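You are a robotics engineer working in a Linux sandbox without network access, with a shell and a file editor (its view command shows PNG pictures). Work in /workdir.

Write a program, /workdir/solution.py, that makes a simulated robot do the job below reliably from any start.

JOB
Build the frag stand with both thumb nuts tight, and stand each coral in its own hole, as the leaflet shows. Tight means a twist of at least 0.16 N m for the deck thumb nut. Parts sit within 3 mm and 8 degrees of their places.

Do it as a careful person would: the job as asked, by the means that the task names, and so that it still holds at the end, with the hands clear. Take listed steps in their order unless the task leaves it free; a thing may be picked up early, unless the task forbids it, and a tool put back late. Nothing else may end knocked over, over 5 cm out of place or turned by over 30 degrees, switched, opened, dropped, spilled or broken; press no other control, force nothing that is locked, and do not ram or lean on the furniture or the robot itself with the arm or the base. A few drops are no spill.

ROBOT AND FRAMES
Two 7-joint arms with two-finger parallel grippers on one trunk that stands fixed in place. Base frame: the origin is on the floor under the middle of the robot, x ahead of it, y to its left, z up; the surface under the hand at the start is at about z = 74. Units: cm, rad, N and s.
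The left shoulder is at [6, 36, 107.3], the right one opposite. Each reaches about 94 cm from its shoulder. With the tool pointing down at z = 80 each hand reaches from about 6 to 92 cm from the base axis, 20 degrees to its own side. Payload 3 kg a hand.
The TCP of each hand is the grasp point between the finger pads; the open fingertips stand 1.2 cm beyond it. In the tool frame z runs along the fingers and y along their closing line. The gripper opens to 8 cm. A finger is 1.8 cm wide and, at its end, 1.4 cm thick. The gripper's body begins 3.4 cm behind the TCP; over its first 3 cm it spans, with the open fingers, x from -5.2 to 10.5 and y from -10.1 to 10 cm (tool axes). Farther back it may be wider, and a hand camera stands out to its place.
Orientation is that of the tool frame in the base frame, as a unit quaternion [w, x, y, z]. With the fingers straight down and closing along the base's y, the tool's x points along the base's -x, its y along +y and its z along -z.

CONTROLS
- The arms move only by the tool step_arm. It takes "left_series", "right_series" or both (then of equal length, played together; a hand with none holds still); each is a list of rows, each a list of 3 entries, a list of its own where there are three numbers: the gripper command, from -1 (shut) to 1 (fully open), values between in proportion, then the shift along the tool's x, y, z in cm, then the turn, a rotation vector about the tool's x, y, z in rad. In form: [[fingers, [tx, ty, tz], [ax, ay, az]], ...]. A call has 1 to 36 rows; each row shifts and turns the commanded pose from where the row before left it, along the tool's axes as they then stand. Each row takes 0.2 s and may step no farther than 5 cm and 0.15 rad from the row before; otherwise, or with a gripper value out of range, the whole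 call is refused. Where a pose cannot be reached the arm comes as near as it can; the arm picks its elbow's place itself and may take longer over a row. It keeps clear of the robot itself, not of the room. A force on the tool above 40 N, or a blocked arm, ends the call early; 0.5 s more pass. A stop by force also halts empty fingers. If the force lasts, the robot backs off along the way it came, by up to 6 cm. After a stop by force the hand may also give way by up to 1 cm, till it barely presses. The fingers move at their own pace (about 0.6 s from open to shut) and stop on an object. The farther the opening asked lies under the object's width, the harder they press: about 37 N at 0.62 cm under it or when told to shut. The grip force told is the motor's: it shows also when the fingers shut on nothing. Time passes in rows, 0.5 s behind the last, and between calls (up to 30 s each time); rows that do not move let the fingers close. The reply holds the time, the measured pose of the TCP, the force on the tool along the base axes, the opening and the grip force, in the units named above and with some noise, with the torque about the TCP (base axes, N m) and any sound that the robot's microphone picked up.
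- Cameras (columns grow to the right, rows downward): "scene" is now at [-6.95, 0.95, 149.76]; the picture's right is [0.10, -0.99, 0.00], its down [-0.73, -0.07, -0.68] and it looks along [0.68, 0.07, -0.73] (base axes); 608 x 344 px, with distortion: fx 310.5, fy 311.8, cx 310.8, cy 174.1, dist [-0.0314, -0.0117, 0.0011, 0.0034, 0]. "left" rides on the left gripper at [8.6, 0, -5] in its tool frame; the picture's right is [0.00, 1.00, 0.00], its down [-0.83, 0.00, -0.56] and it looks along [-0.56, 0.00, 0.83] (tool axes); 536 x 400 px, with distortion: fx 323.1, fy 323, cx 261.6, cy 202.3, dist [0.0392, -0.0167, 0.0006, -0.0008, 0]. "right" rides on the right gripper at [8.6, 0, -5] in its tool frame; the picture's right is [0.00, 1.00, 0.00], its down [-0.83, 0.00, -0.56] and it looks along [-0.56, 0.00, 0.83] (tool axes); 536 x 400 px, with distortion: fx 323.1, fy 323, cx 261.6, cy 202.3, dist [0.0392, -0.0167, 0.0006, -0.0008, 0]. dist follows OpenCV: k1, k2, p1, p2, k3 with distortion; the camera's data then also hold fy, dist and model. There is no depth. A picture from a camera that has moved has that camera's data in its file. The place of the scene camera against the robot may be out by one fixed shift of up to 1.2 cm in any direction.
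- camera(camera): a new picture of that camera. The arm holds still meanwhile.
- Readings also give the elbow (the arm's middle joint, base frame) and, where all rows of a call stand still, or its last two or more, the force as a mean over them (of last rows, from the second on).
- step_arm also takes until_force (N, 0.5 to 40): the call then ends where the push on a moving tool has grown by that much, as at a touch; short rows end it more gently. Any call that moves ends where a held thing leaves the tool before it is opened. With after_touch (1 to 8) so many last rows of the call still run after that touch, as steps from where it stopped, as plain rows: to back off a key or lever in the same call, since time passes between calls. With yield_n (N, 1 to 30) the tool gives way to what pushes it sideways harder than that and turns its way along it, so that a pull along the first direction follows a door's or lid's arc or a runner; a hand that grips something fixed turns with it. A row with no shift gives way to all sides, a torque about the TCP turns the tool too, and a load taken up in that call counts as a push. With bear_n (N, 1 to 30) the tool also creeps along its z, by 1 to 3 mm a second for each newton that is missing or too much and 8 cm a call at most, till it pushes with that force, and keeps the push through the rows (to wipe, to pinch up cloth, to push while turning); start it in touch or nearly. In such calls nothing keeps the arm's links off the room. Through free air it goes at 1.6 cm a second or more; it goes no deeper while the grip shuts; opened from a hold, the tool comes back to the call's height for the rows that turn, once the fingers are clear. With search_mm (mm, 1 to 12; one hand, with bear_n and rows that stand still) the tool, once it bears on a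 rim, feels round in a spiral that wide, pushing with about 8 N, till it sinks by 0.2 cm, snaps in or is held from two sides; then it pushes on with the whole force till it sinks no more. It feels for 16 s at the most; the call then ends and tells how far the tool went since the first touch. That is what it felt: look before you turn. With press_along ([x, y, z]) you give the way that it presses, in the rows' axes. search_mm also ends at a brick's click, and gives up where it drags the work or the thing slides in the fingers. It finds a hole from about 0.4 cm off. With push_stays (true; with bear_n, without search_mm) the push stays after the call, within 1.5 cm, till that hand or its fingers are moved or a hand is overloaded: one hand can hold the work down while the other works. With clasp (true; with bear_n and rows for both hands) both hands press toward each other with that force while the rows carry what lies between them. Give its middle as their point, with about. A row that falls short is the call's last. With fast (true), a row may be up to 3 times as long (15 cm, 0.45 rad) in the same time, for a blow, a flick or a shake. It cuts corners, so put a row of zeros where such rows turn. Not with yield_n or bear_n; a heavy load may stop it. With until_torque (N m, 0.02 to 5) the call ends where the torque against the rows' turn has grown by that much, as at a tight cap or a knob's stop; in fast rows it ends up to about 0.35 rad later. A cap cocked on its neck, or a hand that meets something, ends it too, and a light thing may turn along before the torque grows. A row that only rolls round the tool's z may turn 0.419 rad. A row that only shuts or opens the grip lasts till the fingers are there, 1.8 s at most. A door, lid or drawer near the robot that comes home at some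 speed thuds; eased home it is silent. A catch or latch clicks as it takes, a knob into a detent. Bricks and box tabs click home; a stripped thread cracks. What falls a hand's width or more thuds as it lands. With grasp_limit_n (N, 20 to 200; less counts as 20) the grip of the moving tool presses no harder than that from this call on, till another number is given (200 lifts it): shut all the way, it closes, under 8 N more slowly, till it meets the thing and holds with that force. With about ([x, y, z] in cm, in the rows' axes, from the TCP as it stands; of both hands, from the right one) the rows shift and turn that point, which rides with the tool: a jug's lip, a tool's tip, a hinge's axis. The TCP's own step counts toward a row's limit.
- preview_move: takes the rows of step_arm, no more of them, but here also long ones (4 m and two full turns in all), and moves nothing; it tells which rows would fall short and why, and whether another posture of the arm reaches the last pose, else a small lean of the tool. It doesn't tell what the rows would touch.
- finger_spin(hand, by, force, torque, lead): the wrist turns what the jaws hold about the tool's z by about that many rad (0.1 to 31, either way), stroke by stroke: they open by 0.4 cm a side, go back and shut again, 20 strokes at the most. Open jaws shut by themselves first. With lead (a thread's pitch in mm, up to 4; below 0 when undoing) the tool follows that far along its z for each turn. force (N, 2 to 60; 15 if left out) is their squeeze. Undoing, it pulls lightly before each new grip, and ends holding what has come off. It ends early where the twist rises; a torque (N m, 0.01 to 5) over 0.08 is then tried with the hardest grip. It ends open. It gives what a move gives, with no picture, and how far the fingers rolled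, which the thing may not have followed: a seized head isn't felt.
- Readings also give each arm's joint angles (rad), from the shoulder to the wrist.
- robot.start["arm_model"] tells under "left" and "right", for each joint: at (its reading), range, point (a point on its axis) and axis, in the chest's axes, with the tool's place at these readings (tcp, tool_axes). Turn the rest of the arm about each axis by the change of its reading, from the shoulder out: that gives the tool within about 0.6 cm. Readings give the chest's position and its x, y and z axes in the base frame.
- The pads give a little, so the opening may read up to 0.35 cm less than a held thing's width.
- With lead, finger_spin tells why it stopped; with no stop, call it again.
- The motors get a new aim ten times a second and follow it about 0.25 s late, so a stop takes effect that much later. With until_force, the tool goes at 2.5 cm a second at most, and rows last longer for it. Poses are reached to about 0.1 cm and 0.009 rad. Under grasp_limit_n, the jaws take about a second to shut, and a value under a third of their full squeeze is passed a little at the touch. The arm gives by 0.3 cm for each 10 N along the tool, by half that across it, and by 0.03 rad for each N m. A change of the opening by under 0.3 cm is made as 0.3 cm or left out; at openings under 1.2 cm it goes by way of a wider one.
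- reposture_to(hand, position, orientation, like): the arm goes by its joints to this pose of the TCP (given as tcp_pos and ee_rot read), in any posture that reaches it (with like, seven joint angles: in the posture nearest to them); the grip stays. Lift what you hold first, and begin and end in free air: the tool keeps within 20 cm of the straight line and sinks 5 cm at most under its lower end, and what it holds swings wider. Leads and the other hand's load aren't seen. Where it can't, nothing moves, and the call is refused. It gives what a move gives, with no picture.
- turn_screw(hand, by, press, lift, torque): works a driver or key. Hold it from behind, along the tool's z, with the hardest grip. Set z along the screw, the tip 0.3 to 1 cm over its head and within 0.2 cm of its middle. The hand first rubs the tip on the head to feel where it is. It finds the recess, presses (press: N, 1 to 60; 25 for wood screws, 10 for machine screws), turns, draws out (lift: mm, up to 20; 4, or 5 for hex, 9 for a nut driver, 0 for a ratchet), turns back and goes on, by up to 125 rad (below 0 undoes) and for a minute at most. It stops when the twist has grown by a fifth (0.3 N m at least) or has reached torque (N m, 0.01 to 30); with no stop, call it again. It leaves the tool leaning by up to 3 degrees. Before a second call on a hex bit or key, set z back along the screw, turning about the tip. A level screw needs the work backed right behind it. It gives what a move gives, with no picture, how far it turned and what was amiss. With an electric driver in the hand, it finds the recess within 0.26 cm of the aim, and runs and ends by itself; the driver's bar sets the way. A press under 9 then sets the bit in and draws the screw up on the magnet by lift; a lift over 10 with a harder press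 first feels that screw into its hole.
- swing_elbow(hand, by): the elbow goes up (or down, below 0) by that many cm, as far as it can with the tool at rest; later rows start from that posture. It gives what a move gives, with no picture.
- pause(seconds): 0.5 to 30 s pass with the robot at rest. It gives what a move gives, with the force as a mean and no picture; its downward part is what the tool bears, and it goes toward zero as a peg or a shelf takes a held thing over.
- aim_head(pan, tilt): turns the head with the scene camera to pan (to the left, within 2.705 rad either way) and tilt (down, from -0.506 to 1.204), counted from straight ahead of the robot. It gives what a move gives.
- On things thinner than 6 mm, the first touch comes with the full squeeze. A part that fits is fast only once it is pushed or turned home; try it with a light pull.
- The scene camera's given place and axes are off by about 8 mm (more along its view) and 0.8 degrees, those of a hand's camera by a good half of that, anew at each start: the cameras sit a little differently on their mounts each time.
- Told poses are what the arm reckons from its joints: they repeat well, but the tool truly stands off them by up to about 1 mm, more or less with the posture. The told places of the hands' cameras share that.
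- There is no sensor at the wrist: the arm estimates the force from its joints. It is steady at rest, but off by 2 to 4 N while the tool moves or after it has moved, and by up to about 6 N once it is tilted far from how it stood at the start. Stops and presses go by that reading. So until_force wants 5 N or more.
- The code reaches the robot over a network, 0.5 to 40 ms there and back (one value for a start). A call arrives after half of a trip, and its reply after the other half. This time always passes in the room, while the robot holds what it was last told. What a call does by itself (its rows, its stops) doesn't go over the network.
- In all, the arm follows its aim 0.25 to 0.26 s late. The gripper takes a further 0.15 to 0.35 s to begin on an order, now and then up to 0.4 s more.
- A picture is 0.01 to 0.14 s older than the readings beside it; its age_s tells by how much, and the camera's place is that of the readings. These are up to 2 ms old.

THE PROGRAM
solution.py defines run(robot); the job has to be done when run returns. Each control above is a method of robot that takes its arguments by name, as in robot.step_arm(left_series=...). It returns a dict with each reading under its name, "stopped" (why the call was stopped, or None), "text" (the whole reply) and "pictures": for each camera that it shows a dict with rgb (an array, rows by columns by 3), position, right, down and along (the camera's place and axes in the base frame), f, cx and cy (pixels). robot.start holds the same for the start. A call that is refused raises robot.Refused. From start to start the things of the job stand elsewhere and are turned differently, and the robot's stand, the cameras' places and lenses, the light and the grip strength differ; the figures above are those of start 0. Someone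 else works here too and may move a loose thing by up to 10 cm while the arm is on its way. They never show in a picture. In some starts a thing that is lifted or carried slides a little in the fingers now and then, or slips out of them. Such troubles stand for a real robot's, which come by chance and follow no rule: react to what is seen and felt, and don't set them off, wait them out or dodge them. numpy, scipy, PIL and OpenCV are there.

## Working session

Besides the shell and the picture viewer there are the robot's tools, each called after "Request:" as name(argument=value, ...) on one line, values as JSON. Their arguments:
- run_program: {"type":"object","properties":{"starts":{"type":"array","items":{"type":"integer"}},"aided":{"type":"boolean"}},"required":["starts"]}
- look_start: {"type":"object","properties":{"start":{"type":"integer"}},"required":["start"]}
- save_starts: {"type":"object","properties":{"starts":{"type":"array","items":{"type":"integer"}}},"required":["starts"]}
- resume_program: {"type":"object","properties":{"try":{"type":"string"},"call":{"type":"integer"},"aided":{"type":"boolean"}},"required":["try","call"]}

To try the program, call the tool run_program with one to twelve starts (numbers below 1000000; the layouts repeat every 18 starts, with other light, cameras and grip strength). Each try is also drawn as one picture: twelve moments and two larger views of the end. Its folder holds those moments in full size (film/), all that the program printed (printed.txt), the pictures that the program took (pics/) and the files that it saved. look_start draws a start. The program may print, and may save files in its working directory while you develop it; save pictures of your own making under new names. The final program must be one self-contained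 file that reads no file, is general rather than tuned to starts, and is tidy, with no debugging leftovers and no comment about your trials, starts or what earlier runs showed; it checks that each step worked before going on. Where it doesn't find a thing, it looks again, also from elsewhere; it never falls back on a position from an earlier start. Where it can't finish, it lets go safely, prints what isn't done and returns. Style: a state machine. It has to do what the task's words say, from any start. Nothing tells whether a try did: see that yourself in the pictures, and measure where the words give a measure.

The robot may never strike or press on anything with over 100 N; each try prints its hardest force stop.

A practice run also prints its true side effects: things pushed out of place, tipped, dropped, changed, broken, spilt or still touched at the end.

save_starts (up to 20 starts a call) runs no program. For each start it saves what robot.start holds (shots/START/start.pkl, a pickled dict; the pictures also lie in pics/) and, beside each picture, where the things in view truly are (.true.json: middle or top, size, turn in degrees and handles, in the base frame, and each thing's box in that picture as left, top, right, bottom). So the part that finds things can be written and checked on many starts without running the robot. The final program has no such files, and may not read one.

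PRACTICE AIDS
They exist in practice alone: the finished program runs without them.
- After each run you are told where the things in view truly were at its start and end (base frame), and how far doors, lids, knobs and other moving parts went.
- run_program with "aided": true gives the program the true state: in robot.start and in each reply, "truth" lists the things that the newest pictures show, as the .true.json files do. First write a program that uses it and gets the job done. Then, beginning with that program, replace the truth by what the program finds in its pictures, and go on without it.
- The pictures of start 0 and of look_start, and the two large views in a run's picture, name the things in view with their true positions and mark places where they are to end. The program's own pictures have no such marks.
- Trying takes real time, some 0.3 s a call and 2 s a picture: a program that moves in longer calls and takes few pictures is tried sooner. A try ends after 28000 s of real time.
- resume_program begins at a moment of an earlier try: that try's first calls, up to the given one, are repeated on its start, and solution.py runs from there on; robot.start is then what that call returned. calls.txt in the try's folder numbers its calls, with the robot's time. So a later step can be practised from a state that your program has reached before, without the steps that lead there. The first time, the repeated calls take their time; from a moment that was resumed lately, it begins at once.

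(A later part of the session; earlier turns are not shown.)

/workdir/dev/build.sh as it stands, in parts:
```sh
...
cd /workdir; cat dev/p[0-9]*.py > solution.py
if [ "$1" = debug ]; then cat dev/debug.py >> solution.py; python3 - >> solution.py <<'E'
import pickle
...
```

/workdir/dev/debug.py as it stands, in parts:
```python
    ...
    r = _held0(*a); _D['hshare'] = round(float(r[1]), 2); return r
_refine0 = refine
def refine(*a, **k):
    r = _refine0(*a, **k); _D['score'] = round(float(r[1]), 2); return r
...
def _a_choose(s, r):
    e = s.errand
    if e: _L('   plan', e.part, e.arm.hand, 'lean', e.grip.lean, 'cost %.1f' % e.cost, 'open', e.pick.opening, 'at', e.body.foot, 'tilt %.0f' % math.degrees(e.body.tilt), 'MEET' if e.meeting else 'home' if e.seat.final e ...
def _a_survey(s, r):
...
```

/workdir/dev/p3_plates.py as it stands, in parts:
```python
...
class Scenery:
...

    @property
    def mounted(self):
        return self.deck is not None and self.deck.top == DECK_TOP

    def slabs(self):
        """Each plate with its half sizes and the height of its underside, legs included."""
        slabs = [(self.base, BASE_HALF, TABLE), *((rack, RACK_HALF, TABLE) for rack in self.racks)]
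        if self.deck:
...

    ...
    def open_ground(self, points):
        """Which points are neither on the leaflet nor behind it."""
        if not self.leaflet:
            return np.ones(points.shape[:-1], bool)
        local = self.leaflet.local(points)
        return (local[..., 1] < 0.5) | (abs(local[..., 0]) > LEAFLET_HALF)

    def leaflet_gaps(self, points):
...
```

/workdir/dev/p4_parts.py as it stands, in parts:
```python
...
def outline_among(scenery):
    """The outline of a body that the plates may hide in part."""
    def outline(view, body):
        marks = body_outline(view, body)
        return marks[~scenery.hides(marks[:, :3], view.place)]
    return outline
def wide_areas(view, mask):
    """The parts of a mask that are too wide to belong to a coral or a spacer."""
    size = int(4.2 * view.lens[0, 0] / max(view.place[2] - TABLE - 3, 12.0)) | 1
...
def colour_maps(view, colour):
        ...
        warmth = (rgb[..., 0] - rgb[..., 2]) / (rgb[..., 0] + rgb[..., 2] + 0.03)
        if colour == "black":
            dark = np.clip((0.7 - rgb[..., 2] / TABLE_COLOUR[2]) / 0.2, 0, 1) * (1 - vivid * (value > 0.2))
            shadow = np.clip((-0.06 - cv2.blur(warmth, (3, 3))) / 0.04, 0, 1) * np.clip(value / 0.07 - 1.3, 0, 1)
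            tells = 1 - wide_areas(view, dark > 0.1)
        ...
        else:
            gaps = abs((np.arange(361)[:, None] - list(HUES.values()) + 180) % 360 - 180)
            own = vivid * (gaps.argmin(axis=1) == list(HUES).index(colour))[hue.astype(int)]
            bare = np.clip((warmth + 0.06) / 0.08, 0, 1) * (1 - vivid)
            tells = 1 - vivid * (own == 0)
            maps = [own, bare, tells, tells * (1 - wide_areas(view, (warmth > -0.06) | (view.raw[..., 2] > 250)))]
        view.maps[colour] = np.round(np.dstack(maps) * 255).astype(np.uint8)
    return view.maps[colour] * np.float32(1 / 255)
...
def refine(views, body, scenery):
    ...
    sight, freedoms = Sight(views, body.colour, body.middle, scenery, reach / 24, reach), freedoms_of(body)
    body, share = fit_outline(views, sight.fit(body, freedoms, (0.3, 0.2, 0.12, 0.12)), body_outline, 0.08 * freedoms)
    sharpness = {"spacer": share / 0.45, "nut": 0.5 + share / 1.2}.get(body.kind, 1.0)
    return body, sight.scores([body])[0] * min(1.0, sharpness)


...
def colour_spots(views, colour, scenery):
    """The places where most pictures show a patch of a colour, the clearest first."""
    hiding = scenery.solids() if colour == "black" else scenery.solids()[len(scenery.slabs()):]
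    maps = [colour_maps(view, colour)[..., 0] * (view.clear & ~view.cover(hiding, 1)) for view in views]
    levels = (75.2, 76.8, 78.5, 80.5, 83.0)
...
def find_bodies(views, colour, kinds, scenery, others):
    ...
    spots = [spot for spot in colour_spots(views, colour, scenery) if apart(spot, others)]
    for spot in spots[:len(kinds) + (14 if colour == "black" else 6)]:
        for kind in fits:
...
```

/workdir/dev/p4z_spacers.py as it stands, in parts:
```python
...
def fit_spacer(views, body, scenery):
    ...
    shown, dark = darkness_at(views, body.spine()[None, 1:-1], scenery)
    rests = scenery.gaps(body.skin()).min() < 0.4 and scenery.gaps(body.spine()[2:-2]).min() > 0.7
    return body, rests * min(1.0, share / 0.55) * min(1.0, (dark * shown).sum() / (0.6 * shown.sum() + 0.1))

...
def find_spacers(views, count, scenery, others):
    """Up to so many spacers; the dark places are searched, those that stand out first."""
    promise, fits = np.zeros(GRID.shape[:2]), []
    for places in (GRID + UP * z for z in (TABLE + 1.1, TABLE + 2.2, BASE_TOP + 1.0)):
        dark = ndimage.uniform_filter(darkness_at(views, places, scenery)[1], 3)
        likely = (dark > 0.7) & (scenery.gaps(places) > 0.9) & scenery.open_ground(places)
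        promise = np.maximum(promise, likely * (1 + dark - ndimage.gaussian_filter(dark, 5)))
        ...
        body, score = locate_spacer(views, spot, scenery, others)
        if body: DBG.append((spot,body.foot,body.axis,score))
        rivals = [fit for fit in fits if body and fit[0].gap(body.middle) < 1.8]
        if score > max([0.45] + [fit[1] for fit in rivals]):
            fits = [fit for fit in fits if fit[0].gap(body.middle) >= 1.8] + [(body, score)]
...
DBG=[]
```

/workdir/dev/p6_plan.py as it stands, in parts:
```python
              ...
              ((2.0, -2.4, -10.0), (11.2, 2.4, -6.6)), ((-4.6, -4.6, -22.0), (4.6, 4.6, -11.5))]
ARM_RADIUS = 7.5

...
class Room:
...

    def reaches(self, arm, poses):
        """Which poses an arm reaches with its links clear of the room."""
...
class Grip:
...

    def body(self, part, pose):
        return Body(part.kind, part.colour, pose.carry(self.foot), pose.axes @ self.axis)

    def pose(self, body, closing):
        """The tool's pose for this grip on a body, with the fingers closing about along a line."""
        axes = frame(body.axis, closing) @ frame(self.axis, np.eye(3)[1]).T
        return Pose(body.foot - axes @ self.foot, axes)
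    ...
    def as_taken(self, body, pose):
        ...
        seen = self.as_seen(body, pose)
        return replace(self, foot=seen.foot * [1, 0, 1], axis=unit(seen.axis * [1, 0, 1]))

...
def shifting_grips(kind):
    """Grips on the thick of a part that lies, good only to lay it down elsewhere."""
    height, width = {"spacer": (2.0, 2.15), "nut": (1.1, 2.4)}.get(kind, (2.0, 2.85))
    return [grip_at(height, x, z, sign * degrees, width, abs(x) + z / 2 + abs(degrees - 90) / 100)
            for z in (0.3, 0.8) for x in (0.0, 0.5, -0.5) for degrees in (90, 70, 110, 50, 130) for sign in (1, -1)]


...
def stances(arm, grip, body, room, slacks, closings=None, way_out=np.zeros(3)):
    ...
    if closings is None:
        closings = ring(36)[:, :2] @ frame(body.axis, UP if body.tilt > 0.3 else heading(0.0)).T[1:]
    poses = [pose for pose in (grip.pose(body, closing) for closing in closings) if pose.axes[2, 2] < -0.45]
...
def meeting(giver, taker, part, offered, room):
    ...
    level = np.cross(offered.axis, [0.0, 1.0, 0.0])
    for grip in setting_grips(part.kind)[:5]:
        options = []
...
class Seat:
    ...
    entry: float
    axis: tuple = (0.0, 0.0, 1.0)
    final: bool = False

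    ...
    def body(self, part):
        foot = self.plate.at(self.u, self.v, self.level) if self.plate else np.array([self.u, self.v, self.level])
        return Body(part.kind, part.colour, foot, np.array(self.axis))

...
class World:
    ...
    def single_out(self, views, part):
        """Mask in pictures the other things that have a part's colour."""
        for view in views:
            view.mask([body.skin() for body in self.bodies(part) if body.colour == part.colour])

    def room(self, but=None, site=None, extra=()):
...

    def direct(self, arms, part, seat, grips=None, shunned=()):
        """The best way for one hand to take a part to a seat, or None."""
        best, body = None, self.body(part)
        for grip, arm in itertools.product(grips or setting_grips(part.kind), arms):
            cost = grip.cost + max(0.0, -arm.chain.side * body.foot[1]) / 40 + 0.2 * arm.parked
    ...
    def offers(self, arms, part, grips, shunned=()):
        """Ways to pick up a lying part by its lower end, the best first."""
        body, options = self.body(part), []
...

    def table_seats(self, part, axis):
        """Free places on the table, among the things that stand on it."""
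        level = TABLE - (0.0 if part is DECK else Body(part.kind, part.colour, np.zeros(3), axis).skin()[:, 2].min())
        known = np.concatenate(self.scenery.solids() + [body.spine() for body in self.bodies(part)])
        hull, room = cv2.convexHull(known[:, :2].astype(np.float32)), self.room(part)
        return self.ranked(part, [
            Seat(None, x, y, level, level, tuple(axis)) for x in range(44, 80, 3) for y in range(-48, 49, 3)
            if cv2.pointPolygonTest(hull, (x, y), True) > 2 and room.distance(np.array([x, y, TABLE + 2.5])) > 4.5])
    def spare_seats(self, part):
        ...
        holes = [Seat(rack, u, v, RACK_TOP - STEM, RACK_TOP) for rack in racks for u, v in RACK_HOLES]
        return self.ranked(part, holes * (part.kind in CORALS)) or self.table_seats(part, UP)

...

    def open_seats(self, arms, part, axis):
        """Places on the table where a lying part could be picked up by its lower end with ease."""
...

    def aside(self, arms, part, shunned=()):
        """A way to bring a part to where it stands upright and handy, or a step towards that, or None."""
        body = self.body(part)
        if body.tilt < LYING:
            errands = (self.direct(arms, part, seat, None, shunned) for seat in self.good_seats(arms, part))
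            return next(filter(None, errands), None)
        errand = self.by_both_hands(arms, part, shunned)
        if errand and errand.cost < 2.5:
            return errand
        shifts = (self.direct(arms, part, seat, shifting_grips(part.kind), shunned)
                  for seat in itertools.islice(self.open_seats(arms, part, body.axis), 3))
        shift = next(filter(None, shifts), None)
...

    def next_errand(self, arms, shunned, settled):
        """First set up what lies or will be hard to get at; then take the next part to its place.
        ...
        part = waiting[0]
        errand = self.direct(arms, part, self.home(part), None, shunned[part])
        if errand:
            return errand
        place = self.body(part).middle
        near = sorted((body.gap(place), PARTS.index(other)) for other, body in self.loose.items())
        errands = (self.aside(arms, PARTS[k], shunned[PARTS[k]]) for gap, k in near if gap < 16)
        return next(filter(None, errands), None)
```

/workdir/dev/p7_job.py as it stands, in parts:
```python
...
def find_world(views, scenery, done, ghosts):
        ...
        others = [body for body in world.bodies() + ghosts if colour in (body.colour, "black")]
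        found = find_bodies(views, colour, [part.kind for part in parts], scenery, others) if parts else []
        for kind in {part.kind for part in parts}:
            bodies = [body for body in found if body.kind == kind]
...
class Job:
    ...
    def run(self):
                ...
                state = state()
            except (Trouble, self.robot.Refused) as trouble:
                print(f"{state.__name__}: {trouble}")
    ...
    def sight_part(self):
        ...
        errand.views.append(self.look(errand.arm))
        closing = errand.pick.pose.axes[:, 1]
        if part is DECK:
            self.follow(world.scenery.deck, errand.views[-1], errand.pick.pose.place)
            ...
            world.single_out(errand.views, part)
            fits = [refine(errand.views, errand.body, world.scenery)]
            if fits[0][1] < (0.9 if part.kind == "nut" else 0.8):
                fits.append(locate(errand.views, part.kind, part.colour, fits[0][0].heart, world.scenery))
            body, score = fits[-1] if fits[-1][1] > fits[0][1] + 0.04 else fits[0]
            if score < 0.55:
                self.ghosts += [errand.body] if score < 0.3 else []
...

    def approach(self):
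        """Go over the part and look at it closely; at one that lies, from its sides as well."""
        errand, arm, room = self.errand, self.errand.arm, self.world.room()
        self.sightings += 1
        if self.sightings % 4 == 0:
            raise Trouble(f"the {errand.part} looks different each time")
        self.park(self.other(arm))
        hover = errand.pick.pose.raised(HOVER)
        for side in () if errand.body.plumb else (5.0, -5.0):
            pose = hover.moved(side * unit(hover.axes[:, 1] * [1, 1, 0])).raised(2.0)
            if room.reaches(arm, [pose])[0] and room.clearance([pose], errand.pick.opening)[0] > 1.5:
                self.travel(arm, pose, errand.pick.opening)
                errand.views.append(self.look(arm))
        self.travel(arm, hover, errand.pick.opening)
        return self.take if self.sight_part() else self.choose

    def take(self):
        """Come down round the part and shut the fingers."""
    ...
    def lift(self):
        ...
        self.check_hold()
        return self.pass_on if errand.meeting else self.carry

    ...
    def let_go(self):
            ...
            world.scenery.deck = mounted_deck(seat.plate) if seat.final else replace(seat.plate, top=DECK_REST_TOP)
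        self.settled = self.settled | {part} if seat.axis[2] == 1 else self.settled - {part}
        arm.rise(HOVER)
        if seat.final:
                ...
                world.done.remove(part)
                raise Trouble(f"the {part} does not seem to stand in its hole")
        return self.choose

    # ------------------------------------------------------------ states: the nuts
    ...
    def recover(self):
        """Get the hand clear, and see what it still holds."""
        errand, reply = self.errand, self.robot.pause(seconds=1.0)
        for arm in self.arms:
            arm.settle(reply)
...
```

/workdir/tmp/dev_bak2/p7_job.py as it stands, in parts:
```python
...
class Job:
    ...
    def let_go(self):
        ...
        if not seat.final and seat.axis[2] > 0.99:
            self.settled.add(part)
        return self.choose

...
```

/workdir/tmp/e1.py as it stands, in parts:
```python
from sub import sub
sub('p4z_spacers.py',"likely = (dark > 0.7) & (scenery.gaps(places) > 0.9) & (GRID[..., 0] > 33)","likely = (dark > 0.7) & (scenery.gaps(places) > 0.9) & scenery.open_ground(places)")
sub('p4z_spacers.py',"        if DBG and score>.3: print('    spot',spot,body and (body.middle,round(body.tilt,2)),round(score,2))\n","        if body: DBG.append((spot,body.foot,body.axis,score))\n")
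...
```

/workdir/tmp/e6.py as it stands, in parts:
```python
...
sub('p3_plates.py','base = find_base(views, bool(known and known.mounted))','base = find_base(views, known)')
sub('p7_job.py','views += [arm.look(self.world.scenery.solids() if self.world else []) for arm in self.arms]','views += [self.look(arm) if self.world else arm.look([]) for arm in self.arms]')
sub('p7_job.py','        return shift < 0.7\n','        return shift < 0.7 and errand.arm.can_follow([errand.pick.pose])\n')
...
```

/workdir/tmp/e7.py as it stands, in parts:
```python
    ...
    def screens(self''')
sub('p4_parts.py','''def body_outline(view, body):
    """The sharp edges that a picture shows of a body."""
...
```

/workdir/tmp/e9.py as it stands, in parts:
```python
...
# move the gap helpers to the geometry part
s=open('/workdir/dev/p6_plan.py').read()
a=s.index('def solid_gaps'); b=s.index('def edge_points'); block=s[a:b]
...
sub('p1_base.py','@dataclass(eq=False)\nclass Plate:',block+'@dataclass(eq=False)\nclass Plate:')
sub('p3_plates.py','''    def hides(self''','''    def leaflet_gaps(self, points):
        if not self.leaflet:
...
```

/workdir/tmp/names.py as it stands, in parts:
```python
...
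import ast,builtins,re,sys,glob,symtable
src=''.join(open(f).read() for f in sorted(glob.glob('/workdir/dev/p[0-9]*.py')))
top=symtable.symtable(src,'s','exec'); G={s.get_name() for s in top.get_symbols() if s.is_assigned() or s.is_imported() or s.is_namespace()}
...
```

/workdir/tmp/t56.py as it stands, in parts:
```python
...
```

```bash
cd /workdir/tmp && cp cand0.pkl cand2.pkl; cp cand1.pkl cand3.pkl; sed -i "s/itertools.chain(cases('02\[3-9\]\*'),cases('032\*'))/cases('032_start9[5-9]')/" t56.py
export OMP_NUM_THREADS=1 OPENBLAS_NUM_THREADS=1; (timeout 570 python3 t56.py 0 > c0.log 2>&1 &);  timeout 570 python3 t56.py 1 > c1.log 2>&1; sleep 20; cat c0.log c1.log
cat > t57.py <<'E'
from t55 import *
C={}
for k in range(4): C.update(pickle.load(open(f'/workdir/tmp/cand{k}.pkl','rb')))
def share_of(views,body,sc,pick=None):
    out=[]
    for v in views:
        m=outline_among(sc)(v,body)
        if pick is not None and len(m): m=m[(abs(m[:,3:]@body.axis)>.9)==pick]
        if len(m)<5: continue
        val,seen=v.sample(cv2.GaussianBlur(edge_map(v),(0,0),.7),m[None,:,:3])
        w=np.linalg.norm(body.middle-v.place)**-2
        out.append(((val[0]*edge_vectors(v,m)).sum()*1.22*w,len(m)*w))
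    out=np.array(out).reshape(-1,2)
    return out[:,0].sum()/(out[:,1].sum()+1e-9),len(out)
rows=[]
for name,views,sc,w,truth in itertools.chain(cases('02[3-9]*'),cases('032*')):
    if name not in C: continue
    T=[np.array(t['centre']) for t in truth.get('deck spacer',[])]
    for spot,foot,axis,score in C[name]:
        b=Body('spacer','black',foot,axis); err=min([np.linalg.norm(b.middle-t) for t in T]+[9])
        if score<.4 and err>1: continue
        vs=nearest_views(views,np.array([*spot[:2],76.]),9)
        a,n=share_of(vs,b,sc); s,_=share_of(vs,b,sc,True); r,_=share_of(vs,b,sc,False)
        under=np.mean(sc.hides(b.skin(),b.middle+UP*100))
        rows.append((err<.4,score,name,b.middle,b.tilt,err,a,s,r,n,under,float(sc.leaflet_gaps(b.skin()).min())))
pickle.dump(rows,open('rows.pkl','wb'))
for ok in (True,False):
    R=sorted([r for r in rows if r[0]==ok],key=lambda r:r[1] if ok else -r[1])
    print(ok,len(R))
    for r in R[:22 if ok else 50]: print('%.2f %-18s %s tilt %.2f err %.2f all %.2f sides %.2f rims %.2f n %d under %.2f leaf %.1f'%r[1:])
E
python3 t57.py
```

```text
032_start95_0 6 11
032_start95_51 13 33
032_start96_0 27 55
032_start96_40 18 54
032_start97_22 21 43
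032_start99_21 11 30
032_start95_26 11 30
032_start95_87 16 47
032_start96_22 23 45
032_start97_0 23 52
032_start99_0 17 49
True 85
0.49 032_start91_84     [ 62.3  -21.85  79.  ] tilt 0.00 err 0.12 all 0.27 sides 0.36 rims 0.21 n 9 under 0.00 leaf 14.2
0.51 029_start86_83     [65.48 12.98 79.  ] tilt 0.00 err 0.03 all 0.30 sides 0.44 rims 0.21 n 5 under 0.00 leaf 20.5
0.53 029_start86_83     [65.46 12.97 79.  ] tilt 0.00 err 0.05 all 0.31 sides 0.45 rims 0.22 n 7 under 0.00 leaf 20.6
0.59 032_start94_61     [71.16 10.87 79.  ] tilt 0.00 err 0.06 all 0.33 sides 0.45 rims 0.26 n 6 under 0.00 leaf 15.5
0.72 032_start101_48    [55.29  5.21 75.88] tilt 0.95 err 0.15 all 0.40 sides 0.42 rims 0.38 n 8 under 0.09 leaf 25.9
0.73 032_start101_48    [55.27  5.19 75.98] tilt 0.97 err 0.07 all 0.40 sides 0.44 rims 0.37 n 8 under 0.09 leaf 26.0
0.78 032_start97_22     [68.19  2.09 75.08] tilt 1.60 err 0.12 all 0.43 sides 0.59 rims 0.25 n 8 under 0.00 leaf 15.5
0.78 032_start97_22     [68.2   2.11 75.08] tilt 1.59 err 0.12 all 0.43 sides 0.59 rims 0.25 n 8 under 0.00 leaf 15.5
0.78 032_start97_22     [68.2   2.11 75.08] tilt 1.59 err 0.12 all 0.43 sides 0.59 rims 0.25 n 8 under 0.00 leaf 15.5
0.86 032_start91_22     [62.89 -3.46 75.1 ] tilt 1.58 err 0.12 all 0.48 sides 0.65 rims 0.34 n 9 under 0.00 leaf 12.4
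0.87 032_start91_22     [62.87 -3.41 75.12] tilt 1.59 err 0.13 all 0.48 sides 0.67 rims 0.33 n 8 under 0.00 leaf 12.4
0.87 032_start91_22     [62.87 -3.41 75.12] tilt 1.59 err 0.13 all 0.48 sides 0.67 rims 0.33 n 8 under 0.00 leaf 12.4
0.90 032_start101_22    [50.52 13.62 75.01] tilt 1.56 err 0.03 all 0.50 sides 0.72 rims 0.36 n 7 under 0.00 leaf 30.4
0.91 032_start95_26     [43.39 30.66 75.04] tilt 1.55 err 0.06 all 0.51 sides 0.70 rims 0.37 n 4 under 0.00 leaf 29.6
0.93 032_start95_26     [43.35 30.62 75.08] tilt 1.46 err 0.12 all 0.52 sides 0.66 rims 0.43 n 3 under 0.00 leaf 29.5
0.93 032_start95_51     [71.81 16.22 75.01] tilt 1.58 err 0.14 all 0.52 sides 0.65 rims 0.44 n 7 under 0.00 leaf 1.0
0.93 032_start95_51     [71.81 16.22 75.01] tilt 1.58 err 0.14 all 0.52 sides 0.65 rims 0.44 n 7 under 0.00 leaf 1.0
0.94 032_start96_0      [58.13  3.59 76.  ] tilt 0.00 err 0.03 all 0.53 sides 0.55 rims 0.51 n 8 under 0.00 leaf 27.5
0.95 032_start96_40     [ 77.73 -22.95  75.03] tilt 1.60 err 0.06 all 0.53 sides 0.65 rims 0.45 n 6 under 0.00 leaf 6.6
0.96 032_start96_40     [ 77.73 -22.94  75.03] tilt 1.60 err 0.06 all 0.53 sides 0.66 rims 0.45 n 7 under 0.00 leaf 6.6
0.96 032_start101_22    [50.54 13.62 75.  ] tilt 1.57 err 0.05 all 0.53 sides 0.72 rims 0.41 n 6 under 0.00 leaf 30.4
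0.96 032_start94_26     [68.11 16.56 75.93] tilt 0.71 err 0.28 all 0.54 sides 0.61 rims 0.49 n 7 under 0.06 leaf 16.6
False 350
1.00 032_start91_48     [25.82 24.19 75.38] tilt 1.69 err 9.00 all 0.61 sides 0.06 rims 0.81 n 1 under 0.00 leaf 46.9
1.00 032_start94_61     [24.73  8.34 75.3 ] tilt 1.16 err 9.00 all 0.59 sides 0.25 rims 0.71 n 1 under 0.00 leaf 55.4
0.97 023_start72_26     [25.44 11.59 75.04] tilt 1.63 err 9.00 all 0.57 sides -0.00 rims 0.76 n 1 under 0.00 leaf 53.7
0.96 023_start72_0      [25.03  8.75 75.56] tilt 1.17 err 9.00 all 0.56 sides 0.17 rims 0.71 n 1 under 0.00 leaf 55.3
0.92 032_start94_0      [24.62 -7.42 75.56] tilt 1.03 err 9.00 all 0.53 sides 0.27 rims 0.64 n 1 under 0.00 leaf 56.4
0.88 032_start99_21     [27.17 25.28 76.3 ] tilt 0.98 err 9.00 all 0.55 sides 0.79 rims 0.36 n 1 under 0.00 leaf 48.6
0.87 032_start95_51     [25.89 11.59 75.05] tilt 1.62 err 9.00 all 0.51 sides -0.07 rims 0.80 n 1 under 0.00 leaf 41.8
0.87 032_start94_61     [24.72 -7.4  75.56] tilt 1.05 err 9.00 all 0.51 sides 0.26 rims 0.62 n 1 under 0.00 leaf 56.3
0.87 029_start86_43     [ 26.61 -12.79  75.55] tilt 1.70 err 9.00 all 0.52 sides -0.21 rims 0.80 n 1 under 0.00 leaf 48.1
0.86 029_start89_0      [24.94 11.39 75.28] tilt 1.67 err 9.00 all 0.51 sides -0.11 rims 0.79 n 1 under 0.00 leaf 49.9
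0.85 032_start101_48    [28.08 20.8  75.29] tilt 1.31 err 9.00 all 0.49 sides -0.01 rims 0.74 n 1 under 0.00 leaf 51.8
0.80 032_start95_26     [25.51 11.95 75.55] tilt 1.69 err 9.00 all 0.47 sides -0.03 rims 0.68 n 1 under 0.00 leaf 42.3
0.80 029_start86_24     [27.09 20.65 75.6 ] tilt 1.29 err 9.00 all 0.48 sides -0.14 rims 0.72 n 1 under 0.00 leaf 53.5
0.80 024_start85_0      [58.55 11.4  75.02] tilt 1.56 err 9.00 all 0.44 sides 0.52 rims 0.42 n 7 under 0.90 leaf 21.0
0.79 023_start72_26     [25.45  8.48 75.07] tilt 1.14 err 9.00 all 0.46 sides 0.07 rims 0.64 n 1 under 0.00 leaf 54.5
0.79 024_start87_41     [ 30.2  -23.73  75.04] tilt 1.34 err 9.00 all 0.45 sides -0.08 rims 0.77 n 1 under 0.00 leaf 47.0
0.79 024_start84_0      [67.05 -3.29 74.99] tilt 1.64 err 9.00 all 0.44 sides 0.46 rims 0.42 n 6 under 0.97 leaf 17.0
0.78 032_start94_26     [24.78 -7.56 75.8 ] tilt 0.67 err 9.00 all 0.46 sides 0.44 rims 0.47 n 1 under 0.00 leaf 56.1
0.78 027_start72_0      [30.2  24.41 75.28] tilt 1.36 err 9.00 all 0.48 sides -0.08 rims 0.81 n 1 under 0.00 leaf 50.1
0.76 024_start75_0      [ 88.96 -17.34  77.84] tilt 0.88 err 9.00 all 0.43 sides 0.27 rims 0.53 n 3 under 0.00 leaf -0.4
0.76 032_start92_30     [27.27 20.82 75.29] tilt 1.29 err 9.00 all 0.45 sides -0.04 rims 0.69 n 1 under 0.00 leaf 60.0
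0.76 032_start91_0      [ 62.75 -21.64  75.04] tilt 1.48 err 9.00 all 0.43 sides 0.30 rims 0.48 n 5 under 0.92 leaf 11.7
0.76 032_start95_0      [26.99 32.09 75.32] tilt 1.47 err 9.00 all 0.44 sides 0.21 rims 0.53 n 1 under 0.00 leaf 43.7
0.75 029_start75_0      [56.15 17.11 75.05] tilt 1.57 err 9.00 all 0.42 sides 0.56 rims 0.36 n 7 under 0.82 leaf 22.9
0.75 032_start91_84     [ 26.74 -28.41  75.81] tilt 0.62 err 9.00 all 0.44 sides 0.77 rims 0.22 n 1 under 0.00 leaf 44.8
0.74 029_start75_0      [ 89.02 -17.31  77.79] tilt 0.92 err 9.00 all 0.42 sides 0.28 rims 0.50 n 3 under 0.00 leaf -0.5
0.74 029_start87_0      [ 49.82 -75.6   75.02] tilt 1.10 err 9.00 all 0.43 sides 0.42 rims 0.43 n 1 under 0.00 leaf 59.7
0.73 024_start87_0      [30.29 26.83 75.28] tilt 1.24 err 9.00 all 0.43 sides -0.07 rims 0.73 n 1 under 0.00 leaf 53.0
0.73 032_start99_0      [66.41 -2.04 75.54] tilt 1.62 err 9.00 all 0.41 sides 0.41 rims 0.41 n 6 under 0.84 leaf 15.5
0.73 032_start99_0      [56.44 25.74 75.  ] tilt 1.56 err 9.00 all 0.41 sides 0.52 rims 0.36 n 8 under 0.74 leaf 21.4
0.73 032_start99_0      [66.39 -2.06 75.54] tilt 1.61 err 9.00 all 0.41 sides 0.41 rims 0.40 n 6 under 0.83 leaf 15.5
0.73 029_start86_0      [30.02 23.85 75.54] tilt 1.35 err 9.00 all 0.42 sides -0.08 rims 0.72 n 1 under 0.00 leaf 51.1
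0.73 032_start101_48    [27.41 32.15 75.57] tilt 1.47 err 9.00 all 0.44 sides 0.36 rims 0.48 n 1 under 0.00 leaf 56.6
0.73 032_start101_48    [27.41 32.15 75.57] tilt 1.47 err 9.00 all 0.44 sides 0.36 rims 0.48 n 1 under 0.00 leaf 56.6
0.73 032_start97_0      [26.44 31.25 75.05] tilt 1.73 err 9.00 all 0.43 sides 0.16 rims 0.55 n 1 under 0.00 leaf 56.9
0.72 032_start96_22     [ 87.21 -24.81  77.53] tilt 1.17 err 9.00 all 0.40 sides 0.14 rims 0.56 n 3 under 0.00 leaf -0.9
0.72 032_start101_48    [31.17 28.42 75.31] tilt 1.26 err 9.00 all 0.41 sides -0.15 rims 0.75 n 1 under 0.00 leaf 51.6
0.71 029_start89_0      [ 90.35 -18.3   78.  ] tilt 0.85 err 9.00 all 0.40 sides 0.23 rims 0.51 n 3 under 0.00 leaf -0.2
0.71 032_start91_48     [29.37 27.18 75.04] tilt 1.25 err 9.00 all 0.42 sides -0.13 rims 0.74 n 1 under 0.00 leaf 43.9
0.70 032_start95_87     [58.76 15.93 74.99] tilt 1.15 err 4.66 all 0.39 sides 0.70 rims 0.16 n 5 under 0.73 leaf 13.2
0.70 023_start72_0      [ 87.75 -12.65  77.95] tilt 0.58 err 9.00 all 0.39 sides 0.32 rims 0.44 n 6 under 0.00 leaf 0.3
0.70 032_start92_0      [27.77 21.14 75.31] tilt 1.28 err 9.00 all 0.40 sides -0.07 rims 0.67 n 1 under 0.00 leaf 59.6
0.70 032_start101_22    [26.18  7.9  75.07] tilt 1.13 err 9.00 all 0.41 sides 0.10 rims 0.58 n 1 under 0.00 leaf 51.6
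0.70 029_start86_43     [27.6 23.7 76. ] tilt 0.00 err 9.00 all 0.42 sides 0.79 rims 0.14 n 1 under 0.00 leaf 53.9
0.70 032_start91_22     [26.55 23.39 75.3 ] tilt 0.91 err 9.00 all 0.43 sides 0.82 rims 0.22 n 1 under 0.00 leaf 47.2
0.70 032_start97_22     [30.53 28.1  75.3 ] tilt 1.27 err 9.00 all 0.41 sides -0.15 rims 0.74 n 1 under 0.00 leaf 51.5
0.70 032_start101_48    [31.14 28.29 75.04] tilt 1.24 err 9.00 all 0.40 sides -0.14 rims 0.73 n 1 under 0.00 leaf 51.5
0.69 032_start97_22     [30.58 28.22 75.55] tilt 1.27 err 9.00 all 0.41 sides -0.15 rims 0.74 n 1 under 0.00 leaf 51.6
0.69 032_start96_40     [ 87.19 -24.85  77.78] tilt 1.17 err 9.00 all 0.38 sides 0.14 rims 0.53 n 3 under 0.00 leaf -0.8
0.69 032_start97_0      [29.4  30.19 75.31] tilt 1.23 err 9.00 all 0.39 sides -0.24 rims 0.77 n 1 under 0.00 leaf 53.4
```

```bash
cd /workdir/tmp && cat > t58.py <<'E'
import pickle,numpy as np
np.set_printoptions(precision=1,suppress=True)
rows=pickle.load(open('rows.pkl','rb'))
R=sorted([r for r in rows if not r[0] and r[3][0]>34 and abs(r[3][1])<68 and r[10]<.55 and not (r[11]<1.5 and r[3][2]>76.3)],key=lambda r:-r[1])
print(len(R))
for r in R[:45]: print('%.2f %-18s %s tilt %.2f err %.2f all %.2f sides %.2f rims %.2f n %d under %.2f leaf %.1f'%r[1:])
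E
python3 t58.py
```

```text
32
0.68 032_start91_22     [99.9 52.8 76.3] tilt 0.90 err 9.00 all 0.40 sides -0.04 rims 0.66 n 1 under 0.00 leaf 31.3
0.60 032_start91_22     [ 63.3 -43.4  75.7] tilt 0.43 err 9.00 all 0.38 sides 0.58 rims 0.25 n 4 under 0.00 leaf 25.2
0.56 032_start92_0      [60.6 -0.9 76.2] tilt 0.50 err 0.95 all 0.31 sides 0.29 rims 0.31 n 9 under 0.00 leaf 27.2
0.49 032_start97_22     [ 50.5 -56.2  75.6] tilt 0.61 err 8.39 all 0.28 sides 0.46 rims 0.17 n 3 under 0.00 leaf 38.9
0.49 032_start96_0      [58.8  4.2 76.1] tilt 0.50 err 0.91 all 0.27 sides 0.23 rims 0.29 n 9 under 0.00 leaf 26.7
0.48 032_start99_0      [ 91.2 -15.8  75. ] tilt 1.20 err 9.00 all 0.27 sides 0.31 rims 0.24 n 4 under 0.00 leaf 4.6
0.48 032_start94_26     [68.3 14.9 75.1] tilt 1.05 err 2.09 all 0.27 sides 0.06 rims 0.41 n 6 under 0.00 leaf 16.3
0.48 032_start91_22     [49.6 -5.3 78.1] tilt 1.53 err 9.00 all 0.22 sides -0.01 rims 0.37 n 4 under 0.00 leaf 25.4
0.48 032_start99_21     [ 91.  -16.4  75.3] tilt 1.61 err 9.00 all 0.29 sides 0.24 rims 0.32 n 3 under 0.00 leaf 4.1
0.46 032_start96_22     [50.2 17.  75. ] tilt 1.56 err 9.00 all 0.26 sides 0.36 rims 0.20 n 8 under 0.54 leaf 34.7
0.46 032_start91_84     [ 53.9 -23.7  78. ] tilt 1.31 err 8.55 all 0.25 sides 0.38 rims 0.17 n 6 under 0.08 leaf 22.2
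0.44 032_start101_0     [43.1 -3.4 75. ] tilt 1.27 err 9.00 all 0.25 sides 0.48 rims 0.15 n 5 under 0.48 leaf 34.1
0.44 032_start101_22    [42.9 -3.5 75.1] tilt 1.28 err 9.00 all 0.25 sides 0.42 rims 0.18 n 5 under 0.50 leaf 34.3
0.44 032_start96_0      [ 62.3 -24.   75. ] tilt 1.31 err 9.00 all 0.24 sides 0.03 rims 0.36 n 9 under 0.39 leaf 20.3
0.43 032_start91_84     [49.7 -8.8 78. ] tilt 1.30 err 9.00 all 0.24 sides -0.19 rims 0.50 n 6 under 0.09 leaf 25.2
0.43 023_start72_0      [80.2 39.  75. ] tilt 1.67 err 9.00 all 0.28 sides 0.26 rims 0.29 n 6 under 0.00 leaf 12.5
0.43 032_start96_0      [ 57.9 -11.9  75.3] tilt 0.55 err 9.00 all 0.27 sides 0.42 rims 0.18 n 8 under 0.00 leaf 25.5
0.41 032_start97_22     [ 60.1 -27.8  78. ] tilt 1.31 err 9.00 all 0.23 sides 0.23 rims 0.23 n 7 under 0.09 leaf 23.2
0.41 027_start72_0      [80.1 39.1 75. ] tilt 1.59 err 9.00 all 0.27 sides 0.25 rims 0.28 n 6 under 0.00 leaf 12.7
0.41 032_start95_87     [48.8 16.1 78. ] tilt 1.56 err 7.79 all 0.23 sides 0.42 rims 0.12 n 7 under 0.01 leaf 22.6
0.41 032_start96_22     [71.8  9.2 78.4] tilt 0.00 err 0.63 all 0.23 sides 0.51 rims 0.03 n 7 under 0.17 leaf 16.9
0.40 032_start96_22     [71.8  9.2 78.4] tilt 0.00 err 0.63 all 0.23 sides 0.51 rims 0.03 n 6 under 0.17 leaf 16.9
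0.40 032_start91_84     [ 53.9 -23.6  78. ] tilt 1.32 err 8.56 all 0.22 sides 0.34 rims 0.15 n 8 under 0.09 leaf 22.2
0.40 032_start91_48     [47.9  0.5 78.1] tilt 1.49 err 9.00 all 0.23 sides 0.02 rims 0.36 n 5 under 0.03 leaf 27.3
0.39 029_start86_83     [ 67.3 -13.8  78.4] tilt 0.00 err 0.60 all 0.22 sides 0.54 rims -0.02 n 8 under 0.17 leaf 14.2
0.38 032_start96_40     [71.7  9.3 78.4] tilt 0.00 err 0.61 all 0.21 sides 0.48 rims 0.02 n 7 under 0.17 leaf 17.0
0.37 032_start96_40     [71.7  9.3 78.4] tilt 0.00 err 0.61 all 0.21 sides 0.48 rims 0.02 n 6 under 0.17 leaf 17.0
0.34 032_start95_87     [56.5 16.5 78.4] tilt 0.00 err 0.60 all 0.20 sides 0.45 rims 0.02 n 8 under 0.17 leaf 16.4
0.34 032_start95_87     [56.5 16.5 78.4] tilt 0.00 err 0.60 all 0.20 sides 0.45 rims 0.02 n 7 under 0.17 leaf 16.4
0.33 032_start94_61     [71.2 10.9 78.4] tilt 0.00 err 0.60 all 0.19 sides 0.42 rims 0.02 n 6 under 0.17 leaf 15.3
0.30 032_start95_87     [ 57.4 -10.6  78.4] tilt 0.00 err 0.63 all 0.17 sides 0.34 rims 0.05 n 8 under 0.17 leaf 18.4
0.29 032_start95_87     [ 57.5 -10.3  78.4] tilt 0.00 err 0.62 all 0.17 sides 0.43 rims -0.03 n 8 under 0.17 leaf 18.3
```

```bash
cd /workdir/tmp && mkdir -p dev_bak4 && cp ../dev/*.py dev_bak4/ && cat > e2.py <<'E'
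from sub import sub
# ---- spacers
f='p4z_spacers.py'
sub(f,"        if body: DBG.append((spot,body.foot,body.axis,score))\n","")
sub(f,"\nDBG=[]","")
sub(f,'''    rests = scenery.gaps(body.skin()).min() < 0.4 and scenery.gaps(body.spine()[2:-2]).min() > 0.7
    return body, rests * min(''','''    rests = replace(scenery, leaflet=None).gaps(body.skin()).min() < 0.4 and scenery.gaps(body.spine()[2:-2]).min() > 0.7
    bare = scenery.open_ground(body.middle) and scenery.hides(body.skin(), body.middle + 100 * UP).mean() < 0.55
    return body, (rests and bare) * min(''')
sub(f,"if score > max([0.45] + [fit[1] for fit in rivals]):","if score > max([0.55] + [fit[1] for fit in rivals]):")
sub(f,'''    promise, fits = np.zeros(GRID.shape[:2]), []
''','''    promise, fits = np.zeros(GRID.shape[:2]), []
    for view in views:
        view.mask([])
''')
open('/workdir/dev/'+f,'a').write('''
def find_again(views, body, scenery):
    """A body as close pictures show it, where it was or nearby, and the score of that."""
    dark = body.kind == "spacer"
    near, score = (fit_spacer if dark else refine)(views, body, scenery)
    if score > (0.8 if body.kind in CORALS else 0.9):
        return near, score
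    wide, better = locate_spacer(views, near.middle, scenery) if dark else locate(views, body.kind, body.colour, near.heart, scenery)
    return (wide, better) if better > score + 0.04 else (near, score)


''')
f='p3_plates.py'
sub(f,'''        """Which points are neither on the leaflet nor behind it."""
        if not self.leaflet:
            return np.ones(points.shape[:-1], bool)
        local = self.leaflet.local(points)
        return (local[..., 1] < 0.5) | (abs(local[..., 0]) > LEAFLET_HALF)
''','''        """Which points are over the table, and neither on the leaflet nor behind it."""
        ground = (points[..., 0] > 34) & (points[..., 0] < 98) & (abs(points[..., 1]) < 68)
        if not self.leaflet:
            return ground
        local = self.leaflet.local(points)
        return ground & ((local[..., 1] < 0.5) | (abs(local[..., 0]) > LEAFLET_HALF))
''')
f='p4_parts.py'
sub(f,'''    """The outline of a body that the plates may hide in part."""
    def outline(view, body):
        marks = body_outline(view, body)
''','''    """The outline of a body that the plates or masked things may hide in part."""
    def outline(view, body):
        marks = shown_marks(view, body_marks(view.place, body), view.clear)
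''')
sub(f,"to belong to a coral or a spacer.","to belong to a coral.")
a=open('/workdir/dev/'+f).read(); i=a.index('        if colour == "black":\n            dark'); j=a.index('        view.maps[colour] = np.round')
sub(f,a[i:j],'''        gaps = abs((np.arange(361)[:, None] - list(HUES.values()) + 180) % 360 - 180)
        own = vivid * (gaps.argmin(axis=1) == list(HUES).index(colour))[hue.astype(int)]
        bare = np.clip((warmth + 0.06) / 0.08, 0, 1) * (1 - vivid)
        tells = 1 - vivid * (own == 0)
        maps = [own, bare, tells, tells * (1 - wide_areas(view, (warmth > -0.06) | (view.raw[..., 2] > 250)))]
''')
sub(f,'''            if colour == "black":
                weights[:, 0] *= ~over | (values[:, 0] < 0.1)
''','')
sub(f,'''    body, share = fit_outline(views, sight.fit(body, freedoms, (0.3, 0.2, 0.12, 0.12)), body_outline, 0.08 * freedoms)
    sharpness = {"spacer": share / 0.45, "nut": 0.5 + share / 1.2}.get(body.kind, 1.0)
    return body, sight.scores([body])[0] * min(1.0, sharpness)
''','''    body, share = fit_outline(views, sight.fit(body, freedoms, (0.3, 0.2, 0.12, 0.12)), outline_among(scenery), 0.08 * freedoms)
    return body, sight.scores([body])[0] * (min(1.0, 0.5 + share / 1.2) if body.kind == "nut" else 1.0)
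''')
sub(f,'''    hiding = scenery.solids() if colour == "black" else scenery.solids()[len(scenery.slabs()):]
    maps = [colour_maps(view, colour)[..., 0] * (view.clear & ~view.cover(hiding, 1)) for view in views]''','''    leaflet = scenery.solids()[len(scenery.slabs()):]
    maps = [colour_maps(view, colour)[..., 0] * (view.clear & ~view.cover(leaflet, 1)) for view in views]''')
sub(f,'spots[:len(kinds) + (14 if colour == "black" else 6)]','spots[:len(kinds) + 6]')
f='p7_job.py'
sub(f,'''        found = find_bodies(views, colour, [part.kind for part in parts], scenery, others) if parts else []
''','''        if not parts:
            continue
        found = (find_bodies(views, colour, [part.kind for part in parts], scenery, others) if colour in HUES
                 else find_spacers(views, len(parts), scenery, others))
''')
sub(f,'''            fits = [refine(errand.views, errand.body, world.scenery)]
            if fits[0][1] < (0.9 if part.kind == "nut" else 0.8):
                fits.append(locate(errand.views, part.kind, part.colour, fits[0][0].heart, world.scenery))
            body, score = fits[-1] if fits[-1][1] > fits[0][1] + 0.04 else fits[0]
''','''            body, score = find_again(errand.views, errand.body, world.scenery)
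''')
sub(f,"closing = errand.pick.pose.axes[:, 1]\n        if part is DECK:","closing = errand.pick.pose.axes @ errand.grip.line\n        if part is DECK:")
sub(f,"except (Trouble, self.robot.Refused) as trouble:","except (Trouble, self.robot.Refused, ValueError, IndexError, cv2.error) as trouble:")
a=open('/workdir/dev/'+f).read(); i=a.index('    def approach(self):'); j=a.index('    def take(self):')
sub(f,a[i:j],'''    def approach(self):
        """Go over the part and look at it closely; at one that lies or is hidden, from its sides as well."""
        errand, arm = self.errand, self.errand.arm
        self.sightings += 1
        if self.sightings > 3:
            raise Trouble(f"the {errand.part} looks different each time")
        self.park(self.other(arm))
        for pose in self.world.vantages(errand):
            self.travel(arm, pose, errand.pick.opening)
            errand.views.append(self.look(arm))
        self.travel(arm, errand.pick.pose.raised(HOVER), errand.pick.opening)
        return self.take if self.sight_part() else self.choose

''')
sub(f,"return self.pass_on if errand.meeting else self.carry","return self.carry if errand.seat else self.pass_on if errand.meeting else self.shed")
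sub(f,'''                raise Trouble(f"the {part} does not seem to stand in its hole")
        return self.choose''','''                raise Trouble(f"the {part} does not seem to stand in its hole")
        self.shunned.clear()
        return self.choose''')
sub(f,'''        errand, reply = self.errand, self.robot.pause(seconds=1.0)
''','''        errand, reply, self.sightings = self.errand, self.robot.pause(seconds=1.0), 0
''')
f='p6_plan.py'
sub(f,"UP if body.tilt > 0.3 else heading(0.0)","UP if abs(body.axis[2]) < 0.95 else heading(0.0)")
sub(f,'''    def body(self, part, pose):
        return Body(part.kind, part.colour, pose.carry''','''    @property
    def line(self):
        """The tool's axis that is square to the part: the closing line, or x if the fingers are on the part's ends."""
        return np.eye(3)[int(abs(self.axis[1]) < 0.7)]

    def body(self, part, pose):
        return Body(part.kind, part.colour, pose.carry''')
sub(f,'''    def pose(self, body, closing):
        """The tool's pose for this grip on a body, with the fingers closing about along a line."""
        axes = frame(body.axis, closing) @ frame(self.axis, np.eye(3)[1]).T''','''    def pose(self, body, line):
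        """The tool's pose for this grip on a body, with the grip's line about along a given one."""
        axes = frame(body.axis, line) @ frame(self.axis, self.line).T''')
sub(f,"foot=seen.foot * [1, 0, 1], axis=unit(seen.axis * [1, 0, 1]))","foot=seen.foot * (1 - self.line), axis=unit(seen.axis * (1 - self.line)))")
sub(f,'''    """Grips on the thick of a part that lies, good only to lay it down elsewhere."""
    height, width = {"spacer": (2.0, 2.15), "nut": (1.1, 2.4)}.get(kind, (2.0, 2.85))
    return [grip_at(height, x, z, sign * degrees, width, abs(x) + z / 2 + abs(degrees - 90) / 100)
            for z in (0.3, 0.8) for x in (0.0, 0.5, -0.5) for degrees in (90, 70, 110, 50, 130) for sign in (1, -1)]
''','''    """Grips on the thick or on the ends of a part that lies, good only to lay it down elsewhere."""
    height, width, shifts = {"spacer": (2.0, 2.15, (0.0, 1.3, -1.3)), "nut": (1.1, 2.4, (0.0, 0.6, -0.6))}.get(kind, (2.0, 2.85, (0.0, 0.5, -0.5)))
    grips = [grip_at(height + shift, 0.0, z, sign * degrees, width, 0.4 * bool(shift) + z / 2 + abs(degrees - 90) / 100)
             for z in (0.3, 0.8) for shift in shifts for degrees in (90, 70, 110, 50, 130) for sign in (1, -1)
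             if z + shift * math.cos(math.radians(degrees)) < 0.95 or kind == "spacer"]
    ends = [np.array([0.0, sign, 0.0]) for sign in (1, -1) if kind not in CORALS]
    return grips + [Grip(UP * z - axis * HEIGHTS[kind] / 2, axis, HEIGHTS[kind], 0.5 + z / 2) for axis in ends for z in (0.4, 0.9)]
''')
sub(f,'''        """Mask in pictures the other things that have a part's colour."""
        for view in views:
            view.mask([body.skin() for body in self.bodies(part) if body.colour == part.colour])
''','''        """Mask in pictures the other things that have a part's colour or, if it has none, stand before it."""
        for view in views:
            depth = self.body(part).gap(view.place) if part.colour not in HUES else 0.0
            view.mask([body.skin() for body in self.bodies(part)
                       if body.colour == part.colour in HUES or body.gap(view.place) < depth])

    def vantages(self, errand):
        """Further poses from which to look at a part that lies, or that others hide from over it."""
        body, hover, room = errand.body, errand.pick.pose.raised(HOVER), self.room(errand.part)
        if errand.part is DECK or body.plumb and room.screening(hover, body) == 0:
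            return []
        side, spins = unit(hover.axes[:, 1] * [1, 1, 0]), turn(UP * np.c_[[0.7, -0.7, 1.4, -1.4]])
        poses = [hover.moved(shift * side + 2 * UP) for shift in (5.0, -5.0)]
        poses += [Pose(body.middle + spin @ (hover.place - body.middle) + 2 * UP, spin @ hover.axes) for spin in spins]
        free = room.reaches(errand.arm, poses) & (room.clearance(poses, errand.pick.opening) > 1.5)
        return sorted(itertools.compress(poses, free), key=lambda pose: room.screening(pose, body))[:2]
''')
sub(f,'''    def reaches(self, arm, poses):''','''    def screening(self, pose, body):
        """The share of a body that the room hides from a hand's camera."""
        points, eye = body.heart + 0.8 * ring(6), pose.carry(CAMERA)
        rays = points[:, None] + unit(eye - points)[:, None] * np.c_[np.arange(1.5, 12.0, 0.4)]
        return np.mean((self.tree.query(rays)[0] < 0.5).any(axis=1) | self.scenery.hides(points, eye))

    def reaches(self, arm, poses):''')
sub(f,"ARM_RADIUS = 7.5","ARM_RADIUS, CAMERA = 7.5, np.array([8.6, 0.0, -5.0])")
a=open('/workdir/dev/'+f).read(); i=a.index('    def open_seats(self'); j=a.index('    def next_errand(')
sub(f,a[i:j],'''    def aside(self, arms, part, shunned=()):
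        """A way to bring a part to where it stands upright and handy, or a step towards that, or None."""
        tilt = self.body(part).tilt
        errands = (self.direct(arms, part, seat, shunned) for seat in self.good_seats(arms, part))
        errand = next(filter(None, errands), None) if tilt < LYING else self.by_both_hands(arms, part, shunned)
        if tilt == 0 or errand and errand.cost < 2.5:
            return errand
        shifts = self.offers(arms, part, shifting_grips(part.kind), shunned)
        return shifts[0] if shifts and (not errand or shifts[0].cost < errand.cost - 1) else errand

''')
sub(f,"def direct(self, arms, part, seat, grips=None, shunned=()):","def direct(self, arms, part, seat, shunned=()):")
sub(f,"grips or setting_grips(part.kind)","setting_grips(part.kind)")
sub(f,'''        errand = self.direct(arms, part, self.home(part), None, shunned[part])
        if errand:
''','''        errand = self.direct(arms, part, self.home(part), shunned[part])
        if errand and len(shunned[part]) % 3 < 2:
''')
sub(f,'''for gap, k in near if gap < 16)
        return next(filter(None, errands), None)''','''for gap, k in near if gap < 16)
        return next(filter(None, errands), errand)''')
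sub(f,'''"""Ways to pick up a lying part by its lower end, the best first."""''','''"""Ways to pick up a lying part with some grips, the best first."""''')
# seats no longer need an axis
sub(f,"    axis: tuple = (0.0, 0.0, 1.0)\n","")
sub(f,"foot, np.array(self.axis))","foot, UP)")
sub(f,"def table_seats(self, part, axis):","def table_seats(self, part):")
sub(f,"        level = TABLE - (0.0 if part is DECK else Body(part.kind, part.colour, np.zeros(3), axis).skin()[:, 2].min())\n","")
sub(f,"Seat(None, x, y, level, level, tuple(axis))","Seat(None, x, y, TABLE, TABLE)")
sub(f,"self.table_seats(part, UP)","self.table_seats(part)",2)
sub('p7_job.py',"        self.settled = self.settled | {part} if seat.axis[2] == 1 else self.settled - {part}\n","        self.settled.add(part)\n")
sub('debug.py',"_refine0 = refine\n","_again0 = find_again\ndef find_again(*a, **k):\n    r = _again0(*a, **k); _D['score'] = round(float(r[1]), 2); return r\n_refine0 = refine\n")
sub('debug.py',"'MEET' if e.meeting else 'home'","'MEET' if e.meeting else 'SHIFT' if not e.seat else 'home'")
E
python3 e2.py && cd .. && dev/build.sh debug && python3 tmp/names.py; tail -25 dev/p4z_spacers.py
```

```text
2513 solution.py
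unused local u in holes
unused local v in holes
unused local section in solids
unused local point in level_at
unused local side in body_marks
unused local up in body_marks
unused local out in body_marks
unused local along in body_outline
unused local head in locate
unused local radius in locate
unused local colour in colour_spots
unused local leaflet in colour_spots
unused local maps in colour_spots
unused local scenery in darkness_at
unused local share in scan
unused local fingers in series
unused local first in move_together
unused local pitch in edge_points
unused local loops in hand_points
unused local limit in way
unused local z in way
unused local height in shifting_grips
unused local width in shifting_grips
unused local shifts in shifting_grips
unused local way_out in stances
unused local shifts in stances
unused local but in bodies
unused local depth in single_out
unused local side in vantages
unused local cost in offers
unused local hull in table_seats
unused local room in table_seats
unused local lowest in open_pose
unused local expected in find_world
['Counter', 'Refused', 'T', '__name__', 'add', 'all', 'any', 'append', 'argmax', 'argmin', 'as_matrix', 'as_quat', 'as_rotvec', 'astype', 'cKDTree', 'camera', 'copy', 'default_rng', 'defaultdict', 'diagonal', 'finger_spin', 'from_matrix', 'from_quat', 'from_rotvec', 'fromkeys', 'get', 'index', 'insert', 'integers', 'items', 'join', 'least_squares', 'max', 'mean', 'min', 'norm', 'normal', 'pause', 'pop', 'preview_move', 'query', 'ravel', 'reduce', 'remove', 'reposture_to', 'reshape', 'shape', 'start', 'step_arm', 'sum', 'swapaxes', 'tolist', 'transpose', 'update', 'values']
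long [(664, 133), (1044, 133), (1051, 136), (1084, 133), (1259, 131), (1442, 135), (1537, 147), (1542, 131)]
        dark = ndimage.uniform_filter(darkness_at(views, places, scenery)[1], 3)
        likely = (dark > 0.7) & (scenery.gaps(places) > 0.9) & scenery.open_ground(places)
        promise = np.maximum(promise, likely * (1 + dark - ndimage.gaussian_filter(dark, 5)))
    for _ in range(45):
        if promise.max() == 0 or sum(score > 0.75 for _, score in fits) >= count:
            break
        spot = GRID[np.unravel_index(promise.argmax(), promise.shape)]
        promise[abs(GRID - spot).max(axis=2) < SCAN_REACH] = 0
        body, score = locate_spacer(views, spot, scenery, others)
        rivals = [fit for fit in fits if body and fit[0].gap(body.middle) < 1.8]
        if score > max([0.55] + [fit[1] for fit in rivals]):
            fits = [fit for fit in fits if fit[0].gap(body.middle) >= 1.8] + [(body, score)]
    return [body for body, _ in sorted(fits, key=lambda fit: -fit[1])[:count]]


def find_again(views, body, scenery):
    """A body as close pictures show it, where it was or nearby, and the score of that."""
    dark = body.kind == "spacer"
    near, score = (fit_spacer if dark else refine)(views, body, scenery)
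    if score > (0.8 if body.kind in CORALS else 0.9):
        return near, score
    wide, better = locate_spacer(views, near.middle, scenery) if dark else locate(views, body.kind, body.colour, near.heart, scenery)
    return (wide, better) if better > score + 0.04 else (near, score)
```

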